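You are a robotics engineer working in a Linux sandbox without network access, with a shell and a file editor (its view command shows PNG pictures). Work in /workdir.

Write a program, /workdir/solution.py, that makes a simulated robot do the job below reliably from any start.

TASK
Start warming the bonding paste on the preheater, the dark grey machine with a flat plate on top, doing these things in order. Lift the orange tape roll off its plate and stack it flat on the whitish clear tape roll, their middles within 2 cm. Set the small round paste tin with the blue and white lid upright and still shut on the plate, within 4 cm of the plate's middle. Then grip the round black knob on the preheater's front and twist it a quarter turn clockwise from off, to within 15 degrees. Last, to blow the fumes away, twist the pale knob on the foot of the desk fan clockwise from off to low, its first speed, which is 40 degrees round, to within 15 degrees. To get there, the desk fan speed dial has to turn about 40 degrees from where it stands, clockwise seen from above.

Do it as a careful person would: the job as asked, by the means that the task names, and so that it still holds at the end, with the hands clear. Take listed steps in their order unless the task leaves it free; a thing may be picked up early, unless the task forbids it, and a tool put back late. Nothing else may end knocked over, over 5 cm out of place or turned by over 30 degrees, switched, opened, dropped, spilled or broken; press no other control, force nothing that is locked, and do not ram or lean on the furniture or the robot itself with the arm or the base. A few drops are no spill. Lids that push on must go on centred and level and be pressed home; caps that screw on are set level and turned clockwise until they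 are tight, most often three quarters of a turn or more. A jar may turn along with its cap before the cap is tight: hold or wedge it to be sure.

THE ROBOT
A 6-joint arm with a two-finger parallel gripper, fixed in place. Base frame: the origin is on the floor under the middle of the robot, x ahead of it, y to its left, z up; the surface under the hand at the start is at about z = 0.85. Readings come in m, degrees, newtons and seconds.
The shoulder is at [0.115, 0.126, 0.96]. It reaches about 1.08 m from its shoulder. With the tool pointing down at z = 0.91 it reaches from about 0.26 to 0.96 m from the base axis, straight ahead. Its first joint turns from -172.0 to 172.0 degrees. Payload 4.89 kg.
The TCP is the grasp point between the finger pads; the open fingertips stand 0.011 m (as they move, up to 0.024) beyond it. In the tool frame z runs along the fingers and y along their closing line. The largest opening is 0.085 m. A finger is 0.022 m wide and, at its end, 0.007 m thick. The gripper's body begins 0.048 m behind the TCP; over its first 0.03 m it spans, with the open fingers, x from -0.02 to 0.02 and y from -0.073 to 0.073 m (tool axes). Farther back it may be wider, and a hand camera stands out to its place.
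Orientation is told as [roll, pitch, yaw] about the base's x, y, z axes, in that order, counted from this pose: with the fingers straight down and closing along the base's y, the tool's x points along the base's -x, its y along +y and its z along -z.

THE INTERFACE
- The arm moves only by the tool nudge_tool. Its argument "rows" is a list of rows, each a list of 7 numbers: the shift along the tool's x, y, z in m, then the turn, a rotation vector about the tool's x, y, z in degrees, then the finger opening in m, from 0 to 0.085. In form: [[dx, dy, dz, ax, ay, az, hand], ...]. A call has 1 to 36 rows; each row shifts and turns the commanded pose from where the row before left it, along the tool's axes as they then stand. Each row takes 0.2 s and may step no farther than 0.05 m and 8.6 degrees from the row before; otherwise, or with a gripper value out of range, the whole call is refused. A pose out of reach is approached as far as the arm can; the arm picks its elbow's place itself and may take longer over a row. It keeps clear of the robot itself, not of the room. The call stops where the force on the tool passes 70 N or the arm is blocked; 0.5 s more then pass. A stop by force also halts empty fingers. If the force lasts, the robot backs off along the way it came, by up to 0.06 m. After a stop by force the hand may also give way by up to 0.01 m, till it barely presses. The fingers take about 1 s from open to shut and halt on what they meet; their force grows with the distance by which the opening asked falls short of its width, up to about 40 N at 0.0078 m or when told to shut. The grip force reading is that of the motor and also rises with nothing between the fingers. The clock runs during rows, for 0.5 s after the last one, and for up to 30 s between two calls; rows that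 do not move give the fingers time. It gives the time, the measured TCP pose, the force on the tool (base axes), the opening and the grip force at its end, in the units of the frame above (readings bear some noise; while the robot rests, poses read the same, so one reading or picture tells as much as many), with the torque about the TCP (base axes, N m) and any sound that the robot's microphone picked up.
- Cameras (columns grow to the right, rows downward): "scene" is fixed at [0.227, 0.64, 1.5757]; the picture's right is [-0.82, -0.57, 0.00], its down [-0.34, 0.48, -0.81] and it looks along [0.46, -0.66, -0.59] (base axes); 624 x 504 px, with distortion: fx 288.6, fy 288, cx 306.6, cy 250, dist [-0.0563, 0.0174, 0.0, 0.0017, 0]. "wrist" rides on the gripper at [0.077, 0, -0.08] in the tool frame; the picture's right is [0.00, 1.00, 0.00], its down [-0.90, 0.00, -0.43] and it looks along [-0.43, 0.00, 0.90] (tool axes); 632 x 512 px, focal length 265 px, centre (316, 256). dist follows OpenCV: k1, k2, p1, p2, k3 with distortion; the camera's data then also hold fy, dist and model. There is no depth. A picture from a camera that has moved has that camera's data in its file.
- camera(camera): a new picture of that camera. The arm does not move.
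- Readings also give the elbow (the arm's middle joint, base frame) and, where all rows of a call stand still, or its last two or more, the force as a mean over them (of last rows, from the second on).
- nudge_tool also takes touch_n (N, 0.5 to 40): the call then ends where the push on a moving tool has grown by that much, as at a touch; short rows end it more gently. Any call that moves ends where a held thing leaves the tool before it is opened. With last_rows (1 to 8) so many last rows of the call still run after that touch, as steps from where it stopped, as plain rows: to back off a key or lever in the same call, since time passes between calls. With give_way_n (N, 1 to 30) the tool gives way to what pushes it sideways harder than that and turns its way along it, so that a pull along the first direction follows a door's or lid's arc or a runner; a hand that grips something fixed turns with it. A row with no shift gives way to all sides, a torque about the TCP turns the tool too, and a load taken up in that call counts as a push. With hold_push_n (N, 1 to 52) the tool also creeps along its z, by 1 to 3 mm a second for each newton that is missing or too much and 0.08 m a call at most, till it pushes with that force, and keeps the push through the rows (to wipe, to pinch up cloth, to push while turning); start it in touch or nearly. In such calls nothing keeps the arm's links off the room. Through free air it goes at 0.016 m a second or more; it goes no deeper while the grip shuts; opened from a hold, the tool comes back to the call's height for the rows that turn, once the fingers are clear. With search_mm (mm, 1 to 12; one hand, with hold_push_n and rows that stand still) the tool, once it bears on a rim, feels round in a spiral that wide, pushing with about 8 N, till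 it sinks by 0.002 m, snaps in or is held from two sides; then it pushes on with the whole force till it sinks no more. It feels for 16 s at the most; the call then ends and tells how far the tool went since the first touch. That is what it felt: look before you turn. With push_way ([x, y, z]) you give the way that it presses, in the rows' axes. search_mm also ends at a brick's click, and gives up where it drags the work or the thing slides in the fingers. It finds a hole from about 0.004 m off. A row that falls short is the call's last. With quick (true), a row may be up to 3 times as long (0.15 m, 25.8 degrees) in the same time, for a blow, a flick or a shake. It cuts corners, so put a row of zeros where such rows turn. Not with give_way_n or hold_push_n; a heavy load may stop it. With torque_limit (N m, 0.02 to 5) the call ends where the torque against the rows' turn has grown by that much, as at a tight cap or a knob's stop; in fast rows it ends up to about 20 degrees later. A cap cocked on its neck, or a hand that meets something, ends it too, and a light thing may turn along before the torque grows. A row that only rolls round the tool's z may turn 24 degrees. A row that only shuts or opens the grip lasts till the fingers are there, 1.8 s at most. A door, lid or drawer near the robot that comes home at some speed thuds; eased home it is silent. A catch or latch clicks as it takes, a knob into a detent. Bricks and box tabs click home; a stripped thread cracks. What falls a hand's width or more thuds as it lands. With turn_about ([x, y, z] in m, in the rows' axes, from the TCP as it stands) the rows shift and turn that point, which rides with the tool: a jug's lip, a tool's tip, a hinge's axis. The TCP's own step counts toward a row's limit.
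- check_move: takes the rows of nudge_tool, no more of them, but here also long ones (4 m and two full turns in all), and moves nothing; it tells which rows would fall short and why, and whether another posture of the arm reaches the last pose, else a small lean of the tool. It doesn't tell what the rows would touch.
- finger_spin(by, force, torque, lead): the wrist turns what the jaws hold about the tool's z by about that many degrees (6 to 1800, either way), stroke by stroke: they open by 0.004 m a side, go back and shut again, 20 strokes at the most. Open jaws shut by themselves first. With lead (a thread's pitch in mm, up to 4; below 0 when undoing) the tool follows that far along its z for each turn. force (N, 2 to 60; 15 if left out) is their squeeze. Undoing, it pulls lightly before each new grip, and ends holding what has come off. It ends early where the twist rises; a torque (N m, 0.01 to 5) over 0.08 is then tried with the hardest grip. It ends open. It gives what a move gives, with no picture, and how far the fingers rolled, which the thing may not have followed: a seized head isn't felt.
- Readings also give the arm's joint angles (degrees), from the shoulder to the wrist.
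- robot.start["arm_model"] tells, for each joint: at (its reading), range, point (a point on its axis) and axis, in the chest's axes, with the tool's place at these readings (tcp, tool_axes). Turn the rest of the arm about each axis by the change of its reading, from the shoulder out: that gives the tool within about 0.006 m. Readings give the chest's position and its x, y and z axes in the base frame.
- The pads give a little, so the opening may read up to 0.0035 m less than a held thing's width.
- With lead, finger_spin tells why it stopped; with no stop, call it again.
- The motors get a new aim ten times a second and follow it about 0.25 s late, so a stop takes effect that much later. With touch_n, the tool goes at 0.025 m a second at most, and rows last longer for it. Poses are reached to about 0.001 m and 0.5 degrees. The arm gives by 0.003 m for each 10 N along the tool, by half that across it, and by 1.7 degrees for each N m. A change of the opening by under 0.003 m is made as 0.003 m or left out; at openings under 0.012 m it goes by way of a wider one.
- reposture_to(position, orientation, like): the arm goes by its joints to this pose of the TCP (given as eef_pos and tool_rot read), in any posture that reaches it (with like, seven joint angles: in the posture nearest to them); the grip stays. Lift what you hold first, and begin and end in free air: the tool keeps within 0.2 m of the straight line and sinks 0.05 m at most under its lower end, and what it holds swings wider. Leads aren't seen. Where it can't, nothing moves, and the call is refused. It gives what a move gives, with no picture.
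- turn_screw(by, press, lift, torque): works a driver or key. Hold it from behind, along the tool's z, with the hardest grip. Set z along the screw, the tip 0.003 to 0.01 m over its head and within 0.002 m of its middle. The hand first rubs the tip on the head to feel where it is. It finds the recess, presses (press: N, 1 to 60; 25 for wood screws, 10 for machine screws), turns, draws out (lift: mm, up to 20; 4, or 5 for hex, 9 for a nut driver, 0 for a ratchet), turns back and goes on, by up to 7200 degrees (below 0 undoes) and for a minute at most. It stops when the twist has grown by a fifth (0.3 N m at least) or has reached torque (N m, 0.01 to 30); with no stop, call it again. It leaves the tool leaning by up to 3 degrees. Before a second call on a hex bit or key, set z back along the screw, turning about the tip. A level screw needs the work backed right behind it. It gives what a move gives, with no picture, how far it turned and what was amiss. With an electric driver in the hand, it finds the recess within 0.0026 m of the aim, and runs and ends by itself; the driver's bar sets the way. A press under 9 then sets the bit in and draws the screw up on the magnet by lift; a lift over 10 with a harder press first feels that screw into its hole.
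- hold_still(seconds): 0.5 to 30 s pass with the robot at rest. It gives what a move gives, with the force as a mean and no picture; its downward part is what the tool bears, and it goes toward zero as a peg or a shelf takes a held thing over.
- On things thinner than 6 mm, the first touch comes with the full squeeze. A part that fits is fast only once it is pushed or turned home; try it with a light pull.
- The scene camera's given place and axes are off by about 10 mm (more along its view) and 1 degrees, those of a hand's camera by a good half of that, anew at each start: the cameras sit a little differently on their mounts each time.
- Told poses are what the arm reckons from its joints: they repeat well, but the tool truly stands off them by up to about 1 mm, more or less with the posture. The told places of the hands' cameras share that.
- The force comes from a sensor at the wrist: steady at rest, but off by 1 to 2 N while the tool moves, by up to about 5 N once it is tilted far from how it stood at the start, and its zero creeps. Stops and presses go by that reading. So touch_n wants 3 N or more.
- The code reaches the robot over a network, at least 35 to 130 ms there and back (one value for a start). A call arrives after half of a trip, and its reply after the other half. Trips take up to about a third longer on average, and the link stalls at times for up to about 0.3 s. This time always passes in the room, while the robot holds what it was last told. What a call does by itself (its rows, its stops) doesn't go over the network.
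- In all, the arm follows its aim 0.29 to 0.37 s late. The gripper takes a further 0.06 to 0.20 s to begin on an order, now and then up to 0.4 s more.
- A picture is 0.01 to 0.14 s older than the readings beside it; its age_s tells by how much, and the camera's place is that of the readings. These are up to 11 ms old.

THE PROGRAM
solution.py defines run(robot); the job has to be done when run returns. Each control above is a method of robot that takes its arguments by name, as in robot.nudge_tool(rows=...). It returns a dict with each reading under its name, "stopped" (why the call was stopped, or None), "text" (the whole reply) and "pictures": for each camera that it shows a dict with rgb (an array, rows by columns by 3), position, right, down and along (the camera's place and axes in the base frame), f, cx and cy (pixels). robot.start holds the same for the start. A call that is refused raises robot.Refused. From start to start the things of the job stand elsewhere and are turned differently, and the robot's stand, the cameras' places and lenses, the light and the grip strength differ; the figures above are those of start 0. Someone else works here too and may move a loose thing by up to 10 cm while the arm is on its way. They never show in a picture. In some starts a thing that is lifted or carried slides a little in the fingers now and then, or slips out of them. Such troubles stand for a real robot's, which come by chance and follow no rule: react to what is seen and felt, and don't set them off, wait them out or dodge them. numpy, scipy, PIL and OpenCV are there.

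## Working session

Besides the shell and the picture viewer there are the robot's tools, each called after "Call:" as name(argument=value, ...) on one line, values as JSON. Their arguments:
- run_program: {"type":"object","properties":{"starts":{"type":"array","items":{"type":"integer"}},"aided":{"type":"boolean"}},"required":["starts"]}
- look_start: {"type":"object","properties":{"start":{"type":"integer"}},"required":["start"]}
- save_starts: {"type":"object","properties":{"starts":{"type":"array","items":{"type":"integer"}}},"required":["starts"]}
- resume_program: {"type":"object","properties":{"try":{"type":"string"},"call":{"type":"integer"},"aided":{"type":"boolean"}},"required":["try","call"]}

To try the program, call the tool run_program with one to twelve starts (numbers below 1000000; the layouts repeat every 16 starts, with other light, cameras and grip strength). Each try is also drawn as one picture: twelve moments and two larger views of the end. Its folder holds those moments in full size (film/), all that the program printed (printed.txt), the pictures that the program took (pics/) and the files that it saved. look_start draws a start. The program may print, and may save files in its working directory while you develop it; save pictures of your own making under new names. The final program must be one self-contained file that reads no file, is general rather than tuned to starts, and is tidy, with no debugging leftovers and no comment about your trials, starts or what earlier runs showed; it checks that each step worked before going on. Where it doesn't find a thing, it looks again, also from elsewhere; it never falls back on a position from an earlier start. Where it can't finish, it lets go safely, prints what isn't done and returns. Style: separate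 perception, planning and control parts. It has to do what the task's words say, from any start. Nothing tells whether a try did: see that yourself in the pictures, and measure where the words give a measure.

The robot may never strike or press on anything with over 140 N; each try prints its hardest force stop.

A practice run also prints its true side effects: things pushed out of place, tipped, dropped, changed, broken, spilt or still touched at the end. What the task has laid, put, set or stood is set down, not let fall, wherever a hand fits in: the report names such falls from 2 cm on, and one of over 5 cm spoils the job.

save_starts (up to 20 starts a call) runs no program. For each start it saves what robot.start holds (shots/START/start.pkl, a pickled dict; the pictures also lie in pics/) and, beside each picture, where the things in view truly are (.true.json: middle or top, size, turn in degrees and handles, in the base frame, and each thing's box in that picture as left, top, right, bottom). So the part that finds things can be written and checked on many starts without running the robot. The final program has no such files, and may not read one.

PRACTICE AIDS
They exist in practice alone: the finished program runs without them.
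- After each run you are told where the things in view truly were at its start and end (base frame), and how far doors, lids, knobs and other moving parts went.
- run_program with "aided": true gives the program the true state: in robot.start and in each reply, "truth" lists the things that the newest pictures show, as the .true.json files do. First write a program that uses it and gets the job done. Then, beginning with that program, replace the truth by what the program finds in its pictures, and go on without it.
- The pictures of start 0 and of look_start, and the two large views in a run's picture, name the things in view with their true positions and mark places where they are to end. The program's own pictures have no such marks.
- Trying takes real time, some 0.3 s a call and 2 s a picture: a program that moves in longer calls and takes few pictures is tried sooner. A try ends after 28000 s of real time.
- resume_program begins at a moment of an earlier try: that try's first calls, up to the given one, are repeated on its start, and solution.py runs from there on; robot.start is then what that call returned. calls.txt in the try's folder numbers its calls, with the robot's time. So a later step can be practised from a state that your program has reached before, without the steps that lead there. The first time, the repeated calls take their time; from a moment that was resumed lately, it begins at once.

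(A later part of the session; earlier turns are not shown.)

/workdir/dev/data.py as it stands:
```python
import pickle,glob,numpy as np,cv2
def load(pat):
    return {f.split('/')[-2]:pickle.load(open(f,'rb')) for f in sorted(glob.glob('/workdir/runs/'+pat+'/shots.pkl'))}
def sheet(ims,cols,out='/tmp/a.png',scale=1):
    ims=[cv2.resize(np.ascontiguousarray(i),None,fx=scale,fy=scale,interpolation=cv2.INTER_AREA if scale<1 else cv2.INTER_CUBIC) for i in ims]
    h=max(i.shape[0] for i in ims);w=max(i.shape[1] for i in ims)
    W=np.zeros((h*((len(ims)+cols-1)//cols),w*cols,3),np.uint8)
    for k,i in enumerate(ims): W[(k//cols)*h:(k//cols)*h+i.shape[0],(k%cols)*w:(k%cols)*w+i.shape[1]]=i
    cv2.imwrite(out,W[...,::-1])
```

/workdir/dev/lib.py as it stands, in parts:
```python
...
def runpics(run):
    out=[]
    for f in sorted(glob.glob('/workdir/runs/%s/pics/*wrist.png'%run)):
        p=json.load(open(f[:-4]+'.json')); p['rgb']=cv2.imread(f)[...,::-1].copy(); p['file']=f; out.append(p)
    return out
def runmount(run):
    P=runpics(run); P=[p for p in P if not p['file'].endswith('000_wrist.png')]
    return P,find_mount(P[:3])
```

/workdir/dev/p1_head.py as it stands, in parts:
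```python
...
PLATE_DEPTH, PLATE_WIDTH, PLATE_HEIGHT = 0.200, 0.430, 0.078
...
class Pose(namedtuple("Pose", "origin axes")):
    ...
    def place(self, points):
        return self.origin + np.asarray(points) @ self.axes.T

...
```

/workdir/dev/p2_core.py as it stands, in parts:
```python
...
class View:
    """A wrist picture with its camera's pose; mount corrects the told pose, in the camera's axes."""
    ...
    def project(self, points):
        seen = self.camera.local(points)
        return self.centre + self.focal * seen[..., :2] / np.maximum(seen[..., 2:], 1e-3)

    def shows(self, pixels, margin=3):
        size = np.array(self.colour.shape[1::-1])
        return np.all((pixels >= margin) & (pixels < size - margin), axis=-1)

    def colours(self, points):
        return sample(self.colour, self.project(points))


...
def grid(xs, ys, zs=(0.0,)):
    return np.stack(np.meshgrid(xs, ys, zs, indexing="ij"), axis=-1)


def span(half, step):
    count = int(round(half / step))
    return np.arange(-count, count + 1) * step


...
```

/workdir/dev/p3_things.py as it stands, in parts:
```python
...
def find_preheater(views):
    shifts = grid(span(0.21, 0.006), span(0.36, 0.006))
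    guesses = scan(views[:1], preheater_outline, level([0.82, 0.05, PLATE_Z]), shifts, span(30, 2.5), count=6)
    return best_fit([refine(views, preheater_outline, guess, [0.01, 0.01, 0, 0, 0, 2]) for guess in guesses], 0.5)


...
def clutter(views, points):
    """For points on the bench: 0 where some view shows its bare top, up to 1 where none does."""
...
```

Call:
run_program(starts=[200,201,202,203,204,205,206,207])

```text
start 200: the program ran to its end; ended at 430 s after 338 calls; force stops 0; side effects: tape amber was dropped, not set down; picture: runs/009_start200/film.png
truly, at the start (base frame, m): heat tape roll middle [0.881, 0.016, 0.933], turned 63.0 degrees; clear tape roll middle [0.597, 0.198, 0.856], turned -50.0 degrees; bonding paste tin middle [0.657, -0.01, 0.858], turned -90.0 degrees; preheater plate top [0.88, 0.105, 0.928], turned -90.0 degrees; preheater dial middle [0.761, 0.05, 0.884], turned to 0.0 degrees (shut 0.0, open 270.0); desk fan speed dial middle [0.861, -0.208, 0.897], turned to 0.0 degrees (shut 0.0, open 120.0)
truly, at the end (base frame, m): heat tape roll middle [0.727, 0.131, 0.876], turned 66.0 degrees; clear tape roll middle [0.597, 0.215, 0.856], turned -56.0 degrees; bonding paste tin middle [0.878, 0.105, 0.936], turned -115.0 degrees; preheater plate top [0.88, 0.105, 0.928], turned -90.0 degrees; preheater dial middle [0.761, 0.05, 0.884], turned to 0.1 degrees (shut 0.0, open 270.0); desk fan speed dial middle [0.861, -0.208, 0.897], turned to 0.0 degrees (shut 0.0, open 120.0); rubber stamp middle [0.59, -0.15, 0.889], turned -80.0 degrees; paste tin lid middle [0.878, 0.105, 0.943], turned -115.0 degrees; desk fan vanes middle [0.887, -0.22, 1.115], turned to -0.0 degrees (shut 0.0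, open 180.0); preheater middle [0.877, 0.105, 0.889], turned -90.0 degrees
truly, parts that move: preheater dial turns from 0 (shut) to 270 (open) degrees: 0 at the start, 0 to 0.1 on the way, 0.1 at the end; desk fan speed dial turns from 0 (shut) to 120 (open) degrees: 0 at the start, 0 to 0 on the way, 0 at the end; desk fan vanes turns from 0 (shut) to 180 (open) degrees: -0 at the start, -0 to -0 on the way, -0 at the end; test button slides from 0 (shut) to 3 (open) mm: -0 at the start, -0 to -0 on the way, -0 at the end; tester lid turns from 0 (shut) to 100 (open) degrees: 100 at the start, 100 to 100 on the way, 100 at the end
DROP orange -0.047
Looking again: injected
Looking again: stopped in row 1: the held thing left the tool; the commanded pose is now the measured one
Looking again: the orange tape roll did not come to rest where it should
Looking again: the orange tape roll did not come to rest where it should
Looking again: the orange tape roll did not come to rest where it should
Looking again: the orange tape roll did not come to rest where it should
Looking again: the orange tape roll has been moved
Looking again: the orange tape roll did not come to rest where it should
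DROP paste  -0.008
Looking again: injected
[True, False, True]

start 201: the program ran to its end; ended at 393 s after 334 calls; force stops 0; side effects: paste tin tipped; paste tin was dropped, not set down; bonding paste tin was let fall 5 cm into its place; picture: runs/009_start201/film.png
truly, at the start (base frame, m): heat tape roll middle [0.873, 0.182, 0.933], turned -78.0 degrees; clear tape roll middle [0.583, 0.135, 0.856], turned -167.0 degrees; bonding paste tin middle [0.657, -0.06, 0.858], turned -90.0 degrees; preheater plate top [0.88, 0.055, 0.928], turned -90.0 degrees; preheater dial middle [0.761, 0.0, 0.884], turned to 0.0 degrees (shut 0.0, open 270.0); desk fan speed dial middle [0.861, -0.258, 0.897], turned to 0.0 degrees (shut 0.0, open 120.0); passed tray middle [0.6, 0.53, 0.864], turned -90.0 degrees; SB-3227 source board middle [0.632, 0.53, 0.855], turned -91.0 degrees
truly, at the end (base frame, m): heat tape roll middle [0.584, 0.134, 0.867], turned -108.0 degrees; clear tape roll middle [0.583, 0.135, 0.856], turned -167.0 degrees; bonding paste tin middle [0.702, -0.055, 0.861], turned 1.0 degrees; preheater plate top [0.88, 0.055, 0.928], turned -90.0 degrees; preheater dial middle [0.761, 0.0, 0.884], turned to -0.0 degrees (shut 0.0, open 270.0); desk fan speed dial middle [0.861, -0.258, 0.897], turned to 0.0 degrees (shut 0.0, open 120.0); paste tin lid middle [0.702, -0.055, 0.854], turned 1.0 degrees; rubber stamp middle [0.59, -0.2, 0.889], turned -80.0 degrees; preheater middle [0.877, 0.055, 0.889], turned -90.0 degrees
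truly, parts that move: preheater dial turns from 0 (shut) to 270 (open) degrees: 0 at the start, 0 to 0 on the way, -0 at the end; desk fan speed dial turns from 0 (shut) to 120 (open) degrees: 0 at the start, 0 to 0 on the way, 0 at the end; desk fan vanes turns from 0 (shut) to 180 (open) degrees: -0 at the start, -0 to -0 on the way, -0 at the end; test button slides from 0 (shut) to 3 (open) mm: -0 at the start, -0 to -0 on the way, -0 at the end; tester lid turns from 0 (shut) to 100 (open) degrees: 100 at the start, 100 to 100 on the way, 100 at the end
DROP orange -0.05
Looking again: injected
DROP paste  -0.046
Looking again: injected
Looking again: the paste tin is not to be seen
Looking again: the paste tin is not to be seen
Looking again: the paste tin is not to be seen
Looking again: the paste tin is not to be seen
Looking again: the paste tin is not to be seen
Looking again: the paste tin is not to be seen
Looking again: the paste tin is not to be seen
[True, True, False]

start 202: the program ran to its end; ended at 549 s after 448 calls; force stops 0; side effects: paste tin tipped; paste tin was dropped, not set down; picture: runs/009_start202/film.png
truly, at the start (base frame, m): heat tape roll middle [0.881, 0.262, 0.933], turned -73.0 degrees; clear tape roll middle [0.624, 0.268, 0.856], turned -167.0 degrees; bonding paste tin middle [0.657, -0.01, 0.858], turned -90.0 degrees; preheater plate top [0.88, 0.105, 0.928], turned -90.0 degrees; preheater dial middle [0.761, 0.05, 0.884], turned to 0.0 degrees (shut 0.0, open 270.0); desk fan speed dial middle [0.861, -0.207, 0.897], turned to 0.0 degrees (shut 0.0, open 120.0); paste tin lid middle [0.657, -0.01, 0.865], turned -90.0 degrees; rubber stamp middle [0.59, -0.15, 0.889], turned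 -80.0 degrees; desk fan vanes middle [0.887, -0.219, 1.115], turned to -0.0 degrees (shut 0.0, open 180.0); preheater middle [0.877, 0.105, 0.889], turned -90.0 degrees
truly, at the end (base frame, m): heat tape roll middle [0.623, 0.268, 0.867], turned -82.0 degrees; clear tape roll middle [0.624, 0.268, 0.856], turned -167.0 degrees; preheater plate top [0.88, 0.105, 0.928], turned -90.0 degrees; preheater dial middle [0.761, 0.05, 0.884], turned to 0.0 degrees (shut 0.0, open 270.0); desk fan speed dial middle [0.861, -0.207, 0.897], turned to 0.0 degrees (shut 0.0, open 120.0); paste tin lid middle [0.73, 0.056, 0.879], turned -97.0 degrees; rubber stamp middle [0.59, -0.15, 0.889], turned -80.0 degrees; desk fan vanes middle [0.887, -0.219, 1.115], turned to -0.0 degrees (shut 0.0, open 180.0); preheater middle [0.877, 0.105, 0.889], turned -90.0 degrees
truly, parts that move: preheater dial turns from 0 (shut) to 270 (open) degrees: 0 at the start, 0 to 0 on the way, 0 at the end; desk fan speed dial turns from 0 (shut) to 120 (open) degrees: 0 at the start, 0 to 0 on the way, 0 at the end; desk fan vanes turns from 0 (shut) to 180 (open) degrees: -0 at the start, -0 to -0 on the way, -0 at the end; test button slides from 0 (shut) to 3 (open) mm: -0 at the start, -0 to -0 on the way, -0 at the end; tester lid turns from 0 (shut) to 100 (open) degrees: 100 at the start, 100 to 100 on the way, 100 at the end
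DROP orange -0.058
Looking again: injected
Looking again: the fingers met something on their way to the orange tape roll
Looking again: the fingers met something on their way to the orange tape roll
Looking again: the fingers met something on their way to the orange tape roll
Looking again: the fingers met something on their way to the orange tape roll
Looking again: the fingers met something on their way to the orange tape roll
Looking again: the fingers met something on their way to the orange tape roll
DROP paste  -0.003
Looking again: injected
Looking again: the paste tin is not to be seen
Looking again: the paste tin is not to be seen
Looking again: the paste tin is not to be seen
Looking again: the paste tin is not to be seen
Looking again: the paste tin is not to be seen
Looking again: the paste tin is not to be seen
Looking again: the paste tin is not to be seen
[True, False, False]

start 203: the program ran to its end; ended at 473 s after 374 calls; force stops 0; side effects: tape amber tipped; picture: runs/009_start203/film.png
truly, at the start (base frame, m): heat tape roll middle [0.866, -0.033, 0.933], turned 49.0 degrees; clear tape roll middle [0.558, 0.199, 0.856], turned -171.0 degrees; bonding paste tin middle [0.657, -0.06, 0.858], turned -90.0 degrees; preheater plate top [0.88, 0.055, 0.928], turned -90.0 degrees; preheater dial middle [0.761, 0.0, 0.884], turned to 0.0 degrees (shut 0.0, open 270.0); desk fan speed dial middle [0.861, -0.257, 0.897], turned to 0.0 degrees (shut 0.0, open 120.0)
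truly, at the end (base frame, m): heat tape roll middle [0.751, 0.062, 0.891], turned 68.0 degrees; clear tape roll middle [0.559, 0.2, 0.856], turned 144.0 degrees; bonding paste tin middle [0.88, 0.054, 0.936], turned -75.0 degrees; preheater plate top [0.88, 0.055, 0.928], turned -90.0 degrees; preheater dial middle [0.761, 0.0, 0.884], turned to 0.0 degrees (shut 0.0, open 270.0); desk fan speed dial middle [0.861, -0.257, 0.897], turned to 0.0 degrees (shut 0.0, open 120.0); paste tin lid middle [0.88, 0.054, 0.943], turned -75.0 degrees; rubber stamp middle [0.59, -0.2, 0.889], turned -80.0 degrees; preheater middle [0.877, 0.055, 0.889], turned -90.0 degrees
truly, parts that move: preheater dial turns from 0 (shut) to 270 (open) degrees: 0 at the start, 0 to 0 on the way, 0 at the end; desk fan speed dial turns from 0 (shut) to 120 (open) degrees: 0 at the start, 0 to 0 on the way, 0 at the end; desk fan vanes turns from 0 (shut) to 180 (open) degrees: -0 at the start, -0 to -0 on the way, -0 at the end; test button slides from 0 (shut) to 3 (open) mm: -0 at the start, -0 to -0 on the way, -0 at the end; tester lid turns from 0 (shut) to 100 (open) degrees: 100 at the start, 100 to 100 on the way, 100 at the end
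DROP orange -0.03
Looking again: injected
Looking again: the orange tape roll is not to be seen
Looking again: the orange tape roll is not to be seen
Looking again: the orange tape roll did not come to rest where it should
Looking again: the orange tape roll is not to be seen
Looking again: the orange tape roll is not to be seen
Looking again: the orange tape roll is not to be seen
DROP paste  -0.065
Looking again: injected
[True, False, True]

start 204: the program ran to its end; ended at 343 s after 301 calls; force stops 0; side effects: paste tin tipped; paste tin was dropped, not set down; picture: runs/009_start204/film.png
truly, at the start (base frame, m): heat tape roll middle [0.891, 0.057, 0.933], turned 150.0 degrees; clear tape roll middle [0.694, 0.149, 0.856], turned -174.0 degrees; bonding paste tin middle [0.707, -0.01, 0.858], turned -90.0 degrees; preheater plate top [0.93, 0.105, 0.928], turned -90.0 degrees; preheater dial middle [0.811, 0.05, 0.884], turned to 0.0 degrees (shut 0.0, open 270.0); desk fan speed dial middle [0.911, -0.208, 0.897], turned to 0.0 degrees (shut 0.0, open 120.0)
truly, at the end (base frame, m): heat tape roll middle [0.693, 0.149, 0.867], turned -168.0 degrees; clear tape roll middle [0.694, 0.149, 0.856], turned -174.0 degrees; bonding paste tin middle [0.762, 0.046, 0.861], turned -87.0 degrees; preheater plate top [0.93, 0.105, 0.928], turned -90.0 degrees; preheater dial middle [0.811, 0.05, 0.884], turned to 0.0 degrees (shut 0.0, open 270.0); desk fan speed dial middle [0.911, -0.208, 0.897], turned to 0.0 degrees (shut 0.0, open 120.0); rubber stamp middle [0.64, -0.15, 0.889], turned -80.0 degrees; paste tin lid middle [0.762, 0.046, 0.854], turned -87.0 degrees
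truly, parts that move: preheater dial turns from 0 (shut) to 270 (open) degrees: 0 at the start, 0 to 0 on the way, 0 at the end; desk fan speed dial turns from 0 (shut) to 120 (open) degrees: 0 at the start, 0 to 0 on the way, 0 at the end; desk fan vanes turns from 0 (shut) to 180 (open) degrees: -0 at the start, -0 to -0 on the way, -0 at the end; test button slides from 0 (shut) to 3 (open) mm: -0 at the start, -0 to -0 on the way, -0 at the end
DROP orange -0.061
Looking again: injected
Looking again: the orange tape roll has been moved
Looking again: the orange tape roll has been moved
DROP paste  -0.002
Looking again: injected
Looking again: the paste tin is not to be seen
Looking again: the paste tin is not to be seen
Looking again: the paste tin is not to be seen
Looking again: the paste tin is not to be seen
Looking again: the paste tin is not to be seen
Looking again: the paste tin is not to be seen
Looking again: the paste tin is not to be seen
[True, True, False]

start 205: the program ran to its end; ended at 556 s after 455 calls; force stops 0; side effects: tape amber tipped; picture: runs/009_start205/film.png
truly, at the start (base frame, m): heat tape roll middle [0.942, 0.2, 0.933], turned 162.0 degrees; clear tape roll middle [0.742, 0.259, 0.856], turned -107.0 degrees; bonding paste tin middle [0.707, -0.01, 0.858], turned -90.0 degrees; preheater plate top [0.93, 0.105, 0.928], turned -90.0 degrees; preheater dial middle [0.811, 0.05, 0.884], turned to 0.0 degrees (shut 0.0, open 270.0); desk fan speed dial middle [0.911, -0.207, 0.897], turned to 0.0 degrees (shut 0.0, open 120.0)
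truly, at the end (base frame, m): heat tape roll middle [0.808, 0.238, 0.895], turned 170.0 degrees; clear tape roll middle [0.742, 0.259, 0.856], turned -107.0 degrees; bonding paste tin middle [0.926, 0.104, 0.936], turned -52.0 degrees; preheater plate top [0.93, 0.105, 0.928], turned -90.0 degrees; preheater dial middle [0.811, 0.05, 0.884], turned to 17.7 degrees (shut 0.0, open 270.0); desk fan speed dial middle [0.911, -0.207, 0.897], turned to 0.0 degrees (shut 0.0, open 120.0); rubber stamp middle [0.64, -0.15, 0.889], turned -80.0 degrees
truly, parts that move: preheater dial turns from 0 (shut) to 270 (open) degrees: 0 at the start, 0 to 17.7 on the way, 17.7 at the end; desk fan speed dial turns from 0 (shut) to 120 (open) degrees: 0 at the start, 0 to 0 on the way, 0 at the end; desk fan vanes turns from 0 (shut) to 180 (open) degrees: -0 at the start, -0 to -0 on the way, -0 at the end; test button slides from 0 (shut) to 3 (open) mm: -0 at the start, -0 to -0 on the way, -0 at the end; tester lid turns from 0 (shut) to 100 (open) degrees: 100 at the start, 100 to 100 on the way, 100 at the end
DROP orange 0.001
Looking again: injected
Looking again: the orange tape roll is not to be seen
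Looking again: the orange tape roll is not to be seen
Looking again: the orange tape roll is not to be seen
Looking again: the orange tape roll is not to be seen
Looking again: the orange tape roll is not to be seen
Looking again: the orange tape roll is not to be seen
Looking again: the orange tape roll is not to be seen
DROP paste  -0.014
Looking again: injected
[True, False, True]

start 206: the program ran to its end; ended at 330 s after 260 calls; force stops 0; side effects: paste tin tipped; paste tin was dropped, not set down; picture: runs/009_start206/film.png
truly, at the start (base frame, m): heat tape roll middle [0.846, 0.2, 0.933], turned 116.0 degrees; clear tape roll middle [0.59, 0.183, 0.856], turned -121.0 degrees; bonding paste tin middle [0.657, -0.01, 0.858], turned -90.0 degrees; preheater plate top [0.88, 0.105, 0.928], turned -90.0 degrees; preheater dial middle [0.761, 0.05, 0.884], turned to 0.0 degrees (shut 0.0, open 270.0); desk fan speed dial middle [0.861, -0.207, 0.897], turned to 0.0 degrees (shut 0.0, open 120.0)
truly, at the end (base frame, m): heat tape roll middle [0.589, 0.181, 0.867], turned 118.0 degrees; clear tape roll middle [0.59, 0.183, 0.856], turned -121.0 degrees; bonding paste tin middle [0.721, -0.02, 0.861], turned 6.0 degrees; preheater plate top [0.88, 0.105, 0.928], turned -90.0 degrees; preheater dial middle [0.761, 0.05, 0.884], turned to -0.0 degrees (shut 0.0, open 270.0); desk fan speed dial middle [0.861, -0.207, 0.897], turned to 0.0 degrees (shut 0.0, open 120.0); rubber stamp middle [0.59, -0.15, 0.889], turned -80.0 degrees; paste tin lid middle [0.721, -0.02, 0.854], turned 6.0 degrees; desk fan vanes middle [0.887, -0.219, 1.115], turned to -0.0 degrees (shut 0.0, open 180.0); preheater middle [0.877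, 0.105, 0.889], turned -90.0 degrees
truly, parts that move: preheater dial turns from 0 (shut) to 270 (open) degrees: 0 at the start, 0 to 0 on the way, -0 at the end; desk fan speed dial turns from 0 (shut) to 120 (open) degrees: 0 at the start, 0 to 0 on the way, 0 at the end; desk fan vanes turns from 0 (shut) to 180 (open) degrees: -0 at the start, -0 to -0 on the way, -0 at the end; test button slides from 0 (shut) to 3 (open) mm: -0 at the start, -0 to -0 on the way, -0 at the end; tester lid turns from 0 (shut) to 100 (open) degrees: 100 at the start, 100 to 100 on the way, 100 at the end
Looking again: stopped in row 1: the held thing left the tool; the commanded pose is now the measured one
DROP paste  -0.01
Looking again: injected
Looking again: the paste tin is not to be seen
Looking again: the paste tin is not to be seen
Looking again: the paste tin is not to be seen
Looking again: the paste tin is not to be seen
Looking again: the paste tin is not to be seen
Looking again: the paste tin is not to be seen
Looking again: the paste tin is not to be seen
[True, True, False]

start 207: the program ran to its end; ended at 177 s after 145 calls; force stops 0; side effects: none; picture: runs/009_start207/film.png
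truly, at the start (base frame, m): heat tape roll middle [0.826, 0.076, 0.933], turned -89.0 degrees; clear tape roll middle [0.564, 0.185, 0.856], turned 29.0 degrees; bonding paste tin middle [0.657, -0.01, 0.858], turned -90.0 degrees; preheater plate top [0.88, 0.105, 0.928], turned -90.0 degrees; preheater dial middle [0.761, 0.05, 0.884], turned to 0.0 degrees (shut 0.0, open 270.0); desk fan speed dial middle [0.861, -0.208, 0.897], turned to 0.0 degrees (shut 0.0, open 120.0); rubber stamp middle [0.59, -0.15, 0.889], turned -80.0 degrees; ink pad middle [0.62, -0.29, 0.858], turned -90.0 degrees; paste tin lid middle [0.657, -0.01, 0.865], turned -90.0 degrees
truly, at the end (base frame, m): heat tape roll middle [0.564, 0.184, 0.867], turned -90.0 degrees; clear tape roll middle [0.564, 0.185, 0.856], turned 29.0 degrees; bonding paste tin middle [0.883, 0.105, 0.936], turned -90.0 degrees; preheater plate top [0.88, 0.105, 0.928], turned -90.0 degrees; preheater dial middle [0.761, 0.05, 0.884], turned to 0.0 degrees (shut 0.0, open 270.0); desk fan speed dial middle [0.861, -0.208, 0.897], turned to 0.0 degrees (shut 0.0, open 120.0); rubber stamp middle [0.59, -0.15, 0.889], turned -80.0 degrees; paste tin lid middle [0.883, 0.105, 0.943], turned -90.0 degrees; desk fan vanes middle [0.887, -0.22, 1.115], turned to -0.0 degrees (shut 0.0, open 180.0); preheater middle [0.877, 0.105, 0.889], turned -90.0 degrees
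truly, parts that move: preheater dial turns from 0 (shut) to 270 (open) degrees: 0 at the start, 0 to 0 on the way, 0 at the end; desk fan speed dial turns from 0 (shut) to 120 (open) degrees: 0 at the start, 0 to 0 on the way, 0 at the end; desk fan vanes turns from 0 (shut) to 180 (open) degrees: -0 at the start, -0 to -0 on the way, -0 at the end; test button slides from 0 (shut) to 3 (open) mm: -0 at the start, -0 to -0 on the way, -0 at the end
Looking again: the orange tape roll has been moved
DROP orange 0.011
Looking again: injected
DROP paste  -0.067
Looking again: injected
[True, True, True]
```

```bash
cd /workdir/runs; f(){ grep -v -E "^  pic|reach (True|False)" | sed 's/, /,/g; s/ T \[[^]]*\]//; s/0000//g' | cut -c1-150; }; echo 206; sed -n '/> pick_up/,/> place_tin/p' 009_start206/log.txt | f | sed -n '6,22p'; echo 200; sed -n '/DROP orange/,/> place_tin/p' 009_start200/log.txt | grep -E "fit|pick_up|feel|!|set_fingers.* o 0.0[01]" | f | head -40; echo 202;  sed -n '/DROP orange/,/> place_tin/p' 009_start202/log.txt | grep -E "fit|pick_up|feel|!" | f | head -14
```

```text
206
    37.4000 follow [0.8469,0.2419,0.9549] [-0.2,0.2,-0.1] F [-1.0,0.0,-0.1] o 0.0301 0.1000 
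    37.4000 feel [0.8469,0.2419,0.9549] [-0.2,0.2,-0.1] F [-1.0,0.0,-0.1] o 0.0301 0.1000 0.
    38.8000 set_fingers [0.8469,0.2419,0.955] [0.2,-0.2,-0.1] F [-0.6,0.3,0.2] o 0.0108 20.7000 
    39.8000 follow [0.8466,0.2416,0.9704] [0.2,-0.2,-0.1] F [-0.8,0.2,-0.6] o 0.0115 0.2000 
> line_up [0.8464 0.2000 0.9280 t0.0 y0.0] [0.5888 0.1820 0.8620 t0.0 y0.0] [0. 0.0420 0.0270 t0.0 y180.0]
    40.6000 follow [0.8373,0.2405,0.9696] [0.2,-0.1,-0.1] F [-0.5,0.3,-0.2] o 0. 17.3000 stopped in row 1: the held thing left the tool; the commanded
!  line_up stopped in row 1: the held thing left the tool; the commanded pose is now the measured one
!  stack_rolls stopped in row 1: the held thing left the tool; the commanded pose is now the measured one
> free_hand
> let_go 0.0200
    42. set_fingers [0.8371,0.2407,0.9693] [0.2,-0.2,-0.1] F [-0.7,0.5,-0.1] o 0.0200 0.1000 
    43.2000 follow [0.8374,0.2408,1.0047] [0.2,-0.2,-0.1] F [-0.4,0.2,-0.2] o 0.0200 0. 
> stack_rolls
    43.2000 follow [0.8374,0.2408,1.0047] [0.2,-0.2,-0.1] F [-0.4,0.2,-0.2] o 0.0200 0. 
    44.8000 follow [0.7972,0.2148,1.0396] [-0.1,-12.5,-21.8] F [0.6,0.1,-0.1] o 0.0851 0. 
    45.8000 set_fingers [0.7972,0.2151,1.0396] [-0.1,-12.5,-21.8] F [0.6,0.1,-0.2] o 0.0851 0.1000 
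    45.8000 follow [0.7972,0.2151,1.0396] [-0.1,-12.5,-21.8] F [0.6,0.1,-0.2] o 0.0851 0.1000 
200
    43.7000 set_fingers [0.7309,0.1526,0.969] [0.3,0.3,-0.1] F [0.3,-0.3,-0.1] o 0.0144 0. 
    45. set_fingers [0.7309,0.1526,0.9691] [0.3,0.3,-0.1] F [0.5,-0.4,-0.2] o 0. 27.5000 
!  line_up injected
!  stack_rolls injected
  fit find_lying:orange_outline None sup 0.37 2nd 0.31
  fit find_lying:orange_outline [0.5953 0.1946 0.8620 t0.0 y0.0] sup 0.87 2nd 0.75
  fit find_lying:orange_outline [0.5961 0.1972 0.8523 t1.4 y-0.0] sup 0.47 2nd 0.44
  fit find_clear_roll [0.5964 0.1970 0.8500 t0.0 y0.0] sup 0.94 2nd 0.20
> pick_up [0.5961 0.1972 0.8523 t1.4 y0.0] [0.5964 0.1970 0.8620 t0.0 y0.0] [0. 0.0420 0.0270 t0.0 y180.0]
  fit find_lying:orange_outline [0.5956 0.1978 0.8536 t0.3 y-0.0] sup 0.53 2nd 0.12
    82.2000 feel [0.596,0.2399,0.8794] [0.7,-1.1,0.0] F [-0.1,-0.1,0.0] o 0.0301 0. 0.
    83.7000 set_fingers [0.5959,0.2399,0.8794] [0.7,-1.1,0.0] F [-0.1,0.3,0.4] o 0.0091 37.7000 
!  line_up stopped in row 1: the held thing left the tool; the commanded pose is now the measured one
!  stack_rolls stopped in row 1: the held thing left the tool; the commanded pose is now the measured one
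  fit find_lying:orange_outline [0.5977 0.2114 0.8527 t0.8 y-0.0] sup 0.47 2nd 0.30
  fit find_clear_roll [0.5981 0.2112 0.8500 t0.0 y0.0] sup 0.91 2nd 0.15
> pick_up [0.5977 0.2114 0.8527 t0.8 y0.0] [0.5981 0.2112 0.8620 t0.0 y-15.0] [0. 0.0420 0.0270 t0.0 y180.0]
  fit find_lying:orange_outline [0.5973 0.2118 0.8538 t0.2 y-0.0] sup 0.54 2nd 0.17
    112.1000 feel [0.5968,0.2526,0.8802] [0.2,-0.5,-0.3] F [-0.1,0.3,0.3] o 0.0307 0.1000 0.
    113.8000 set_fingers [0.5968,0.2527,0.8802] [0.2,-0.5,-0.3] F [0.0,0.5,0.2] o 0.0091 37.5000 
    117.5000 set_fingers [0.6087,0.2519,0.9221] [0.0,-0.1,-15.3] F [-0.5,0.2,-0.6] o 0.0091 37.6000 
  fit find_clear_roll None sup 0.29 2nd 0.23
  fit find_held:orange_outline [0.5962 0.2122 0.8948 t0.1 y-15.3] sup 0.51 2nd 0.08
    122.2000 feel [0.6102,0.2508,0.8819] [0.0,-0.1,-14.8] F [0.3,-0.1,-0.1] o 0.0091 37.7000 0.
!  set_down the orange tape roll did not come to rest where it should
!  stack_rolls the orange tape roll did not come to rest where it should
    127.9000 feel [0.5981,0.2535,0.8802] [0.4,-0.6,-0.2] F [-0.2,0.0,0.8] o 0.0091 37.9000 0.0043
  fit find_lying:orange_outline [0.5967 0.2121 0.8527 t1.0 y-0.0] sup 0.45 2nd 0.31
  fit find_clear_roll [0.5970 0.2118 0.8500 t0.0 y0.0] sup 0.93 2nd 0.17
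> pick_up [0.5967 0.2121 0.8527 t1.0 y0.0] [0.5970 0.2118 0.8620 t0.0 y0.0] [0. 0.0420 0.0270 t0.0 y180.0]
  fit find_lying:orange_outline [0.5962 0.2123 0.8539 t0.2 y0.0] sup 0.52 2nd 0.18
    155.1000 feel [0.596,0.2539,0.8803] [0.2,-0.8,-0.2] F [-0.1,0.4,0.0] o 0.0301 0. 0.
    156.4000 set_fingers [0.5961,0.2539,0.8802] [0.2,-0.8,-0.2] F [0.0,0.1,0.2] o 0.0096 37.4000 
    159.7000 set_fingers [0.596,0.2539,0.9228] [-0.1,-0.1,-0.2] F [0.3,0.3,-0.8] o 0.0096 37.7000 
  fit find_clear_roll None sup 0.28 2nd 0.25
  fit find_held:orange_outline [0.5942 0.2125 0.8950 t0.1 y-0.2] sup 0.49 2nd 0.08
    164.3000 feel [0.5995,0.253,0.8809] [0.1,0.0,0.1] F [-0.3,-0.4,0.6] o 0.0096 37.9000 0.
!  set_down the orange tape roll did not come to rest where it should
!  stack_rolls the orange tape roll did not come to rest where it should
    169.6000 feel [0.5975,0.2539,0.88] [0.4,-0.9,0.2] F [0.3,0.1,0.5] o 0.0096 38. 0.0044
202
!  line_up injected
!  stack_rolls injected
  fit find_lying:orange_outline [0.7200 0.2220 0.8500 t0.0 y0.0] sup 0.87 2nd 0.59
  fit find_lying:orange_outline [0.7202 0.2221 0.8500 t0.0 y0.0] sup 0.85 2nd 0.46
  fit find_clear_roll [0.6234 0.2682 0.8500 t0.0 y0.0] sup 0.93 2nd 0.00
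> pick_up [0.7202 0.2221 0.8500 t0.0 y60.0] [0.6234 0.2682 0.8620 t0.0 y0.0] [0. 0.0420 0.0270 t0.0 y180.0]
  fit find_lying:orange_outline [0.7203 0.2214 0.8500 t0.0 y0.0] sup 0.66 2nd 0.37
    79.2000 feel [0.684,0.2429,0.8854] [0.1,0.0,60.0] F [0.8,-0.1,0.2] o 0.0301 0.1000 0.0084
!  pick_up the fingers met something on their way to the orange tape roll
!  stack_rolls the fingers met something on their way to the orange tape roll
  fit find_lying:orange_outline [0.7193 0.2218 0.8512 t0.1 y0.0] sup 0.83 2nd 0.45
  fit find_clear_roll [0.6234 0.2680 0.8500 t0.0 y0.0] sup 0.96 2nd 0.00
> pick_up [0.7193 0.2218 0.8512 t0.1 y60.0] [0.6234 0.2680 0.8620 t0.0 y0.0] [0. 0.0420 0.0270 t0.0 y180.0]
  fit find_lying:orange_outline [0.7204 0.2222 0.8500 t0.0 y0.0] sup 0.73 2nd 0.50
```

```bash
cd /workdir/dev; cat > v.py <<'E'
from lib import *
ims=[]
for run,th in [(200,'orange'),(202,'orange'),(203,'orange'),(205,'orange'),(204,'orange'),(201,'paste'),(202,'paste'),(204,'paste'),(206,'paste')]:
    L=open('/workdir/runs/009_start%d/log.txt'%run).read()
    n=int(re.search(r'DROP %s.*?pic (\d+)'%th,L,re.S)[1])
    P=runpics('009_start%d'%run)
    im=P[n]['rgb'][::-1,::-1][150:500,100:530].copy(); cv2.putText(im,str(run),(5,20),0,.7,(255,255,0),2); ims.append((255*(im/255)**.7).astype(np.uint8))
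sheet(ims,3)
E
python3 v.py
```

```text
(no output)
```

View /tmp/a.png

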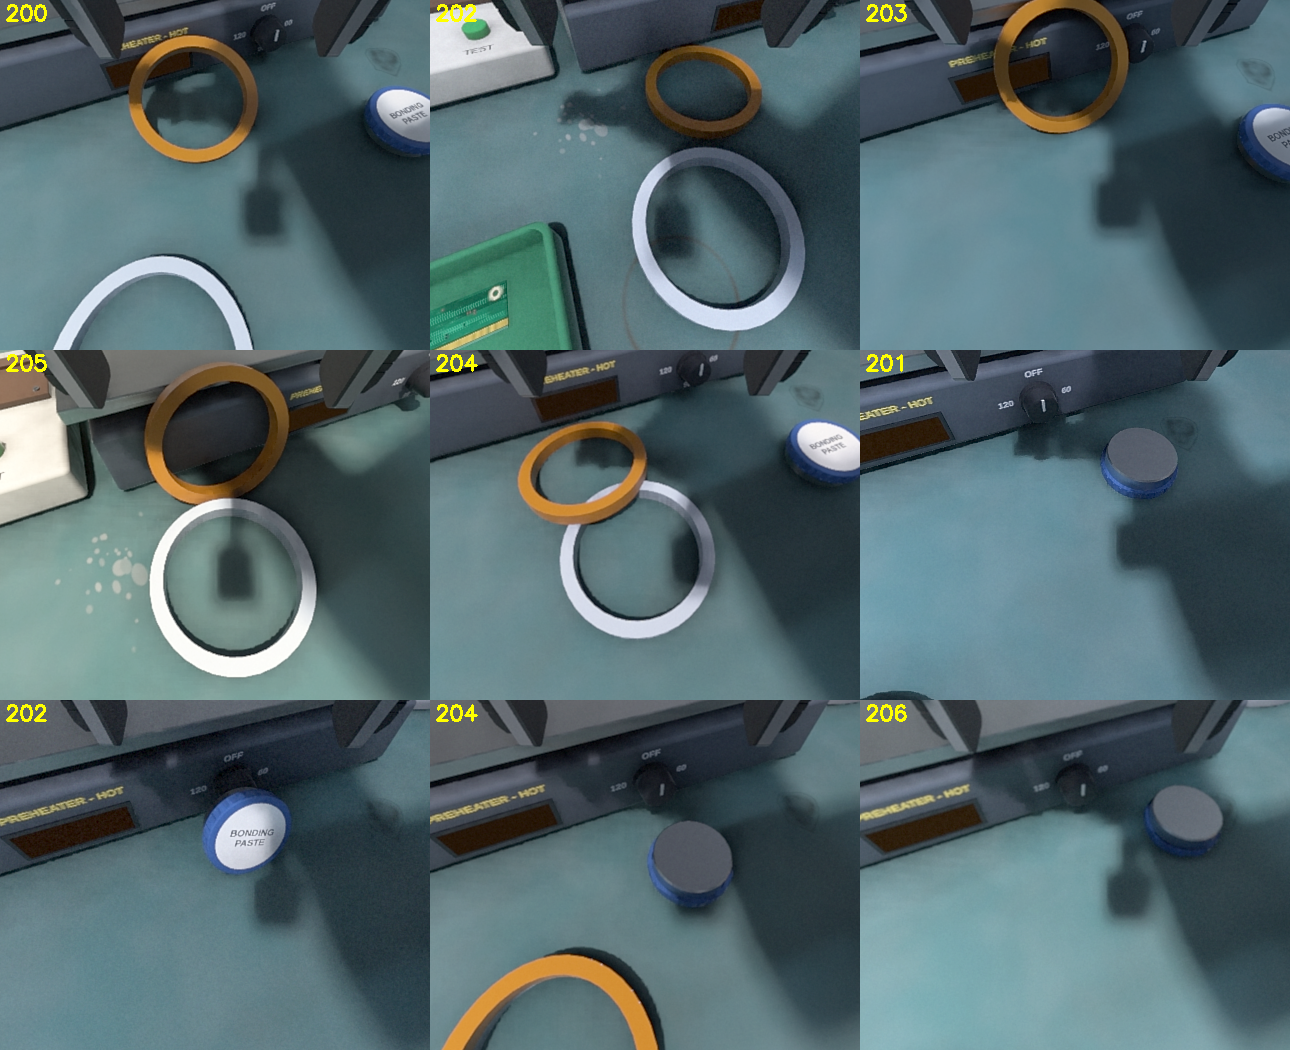

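```bash
cd /workdir/dev; cat > v.py <<'E'
from lib import *
np.set_printoptions(precision=2,suppress=True,linewidth=150)
ims=[]
def hue(c):
    c=np.log(np.maximum(np.exp(c)-10,0)+3); return c-c.mean(-1,keepdims=True)
for run,th,c in [(202,'orange',(.72,.222)),(200,'orange',(.727,.131)),(204,'orange',(.75,.17)),(206,'paste',(.721,-.02))]:
    L=open('/workdir/runs/009_start%d/log.txt'%run).read()
    n=int(re.search(r'DROP %s.*?pic (\d+)'%th,L,re.S)[1])
    P,M=runmount('009_start%d'%run); V=[View(p,M) for p in P[n-1:n+1]]; O=[View(p,M) for p in P[:3]]
    pre=find_preheater(O[::-1])
    front=pre.place(grid(np.linspace(-.32,-.15,12),np.linspace(-.2,.2,20),[-PLATE_HEIGHT]).reshape(-1,3))
    ref=np.median(hue(O[2].colours(front)),axis=0); print(run,ref,[np.median(hue(v.colours(front[v.shows(v.project(front))])),axis=0) for v in O+V])
    G=grid(c[0]+span(.1,.001)[::-1],c[1]+span(.1,.001)[::-1],[.85])[:,:,0]
    ims.append(np.clip(255*((np.exp(V[0].colours(G))-10).clip(0)/255)**.7,0,255).astype(np.uint8))
    d=np.min([np.linalg.norm(hue(v.colours(G))-ref,axis=-1) for v in V],axis=0)
    ims.append(cv2.applyColorMap(np.uint8(np.clip(d/.4,0,1)*255),cv2.COLORMAP_JET)[...,::-1])
    ims.append(np.dstack([np.uint8(255*clutter(V,G))]*3))
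sheet(ims,6)
E
python3 v.py
```

```text
202 [-0.29  0.1   0.19] [array([-0.27,  0.09,  0.18], dtype=float32), array([-0.29,  0.1 ,  0.19], dtype=float32), array([-0.29,  0.1 ,  0.19], dtype=float32), array([-0.32,  0.1 ,  0.22], dtype=float32), array([-0.29,  0.1 ,  0.19], dtype=float32)]
200 [-0.28  0.1   0.17] [array([-0.27,  0.1 ,  0.17], dtype=float32), array([-0.28,  0.1 ,  0.18], dtype=float32), array([-0.28,  0.1 ,  0.17], dtype=float32), array([-0.29,  0.1 ,  0.18], dtype=float32), array([-0.28,  0.1 ,  0.17], dtype=float32)]
204 [-0.25  0.09  0.15] [array([-0.24,  0.09,  0.15], dtype=float32), array([-0.25,  0.09,  0.15], dtype=float32), array([-0.25,  0.09,  0.15], dtype=float32), array([-0.26,  0.1 ,  0.16], dtype=float32), array([-0.25,  0.1 ,  0.15], dtype=float32)]
206 [-0.27  0.11  0.17] [array([-0.27,  0.1 ,  0.16], dtype=float32), array([-0.28,  0.11,  0.17], dtype=float32), array([-0.27,  0.11,  0.17], dtype=float32), array([-0.28,  0.1 ,  0.17], dtype=float32), array([-0.26,  0.11,  0.16], dtype=float32)]
```

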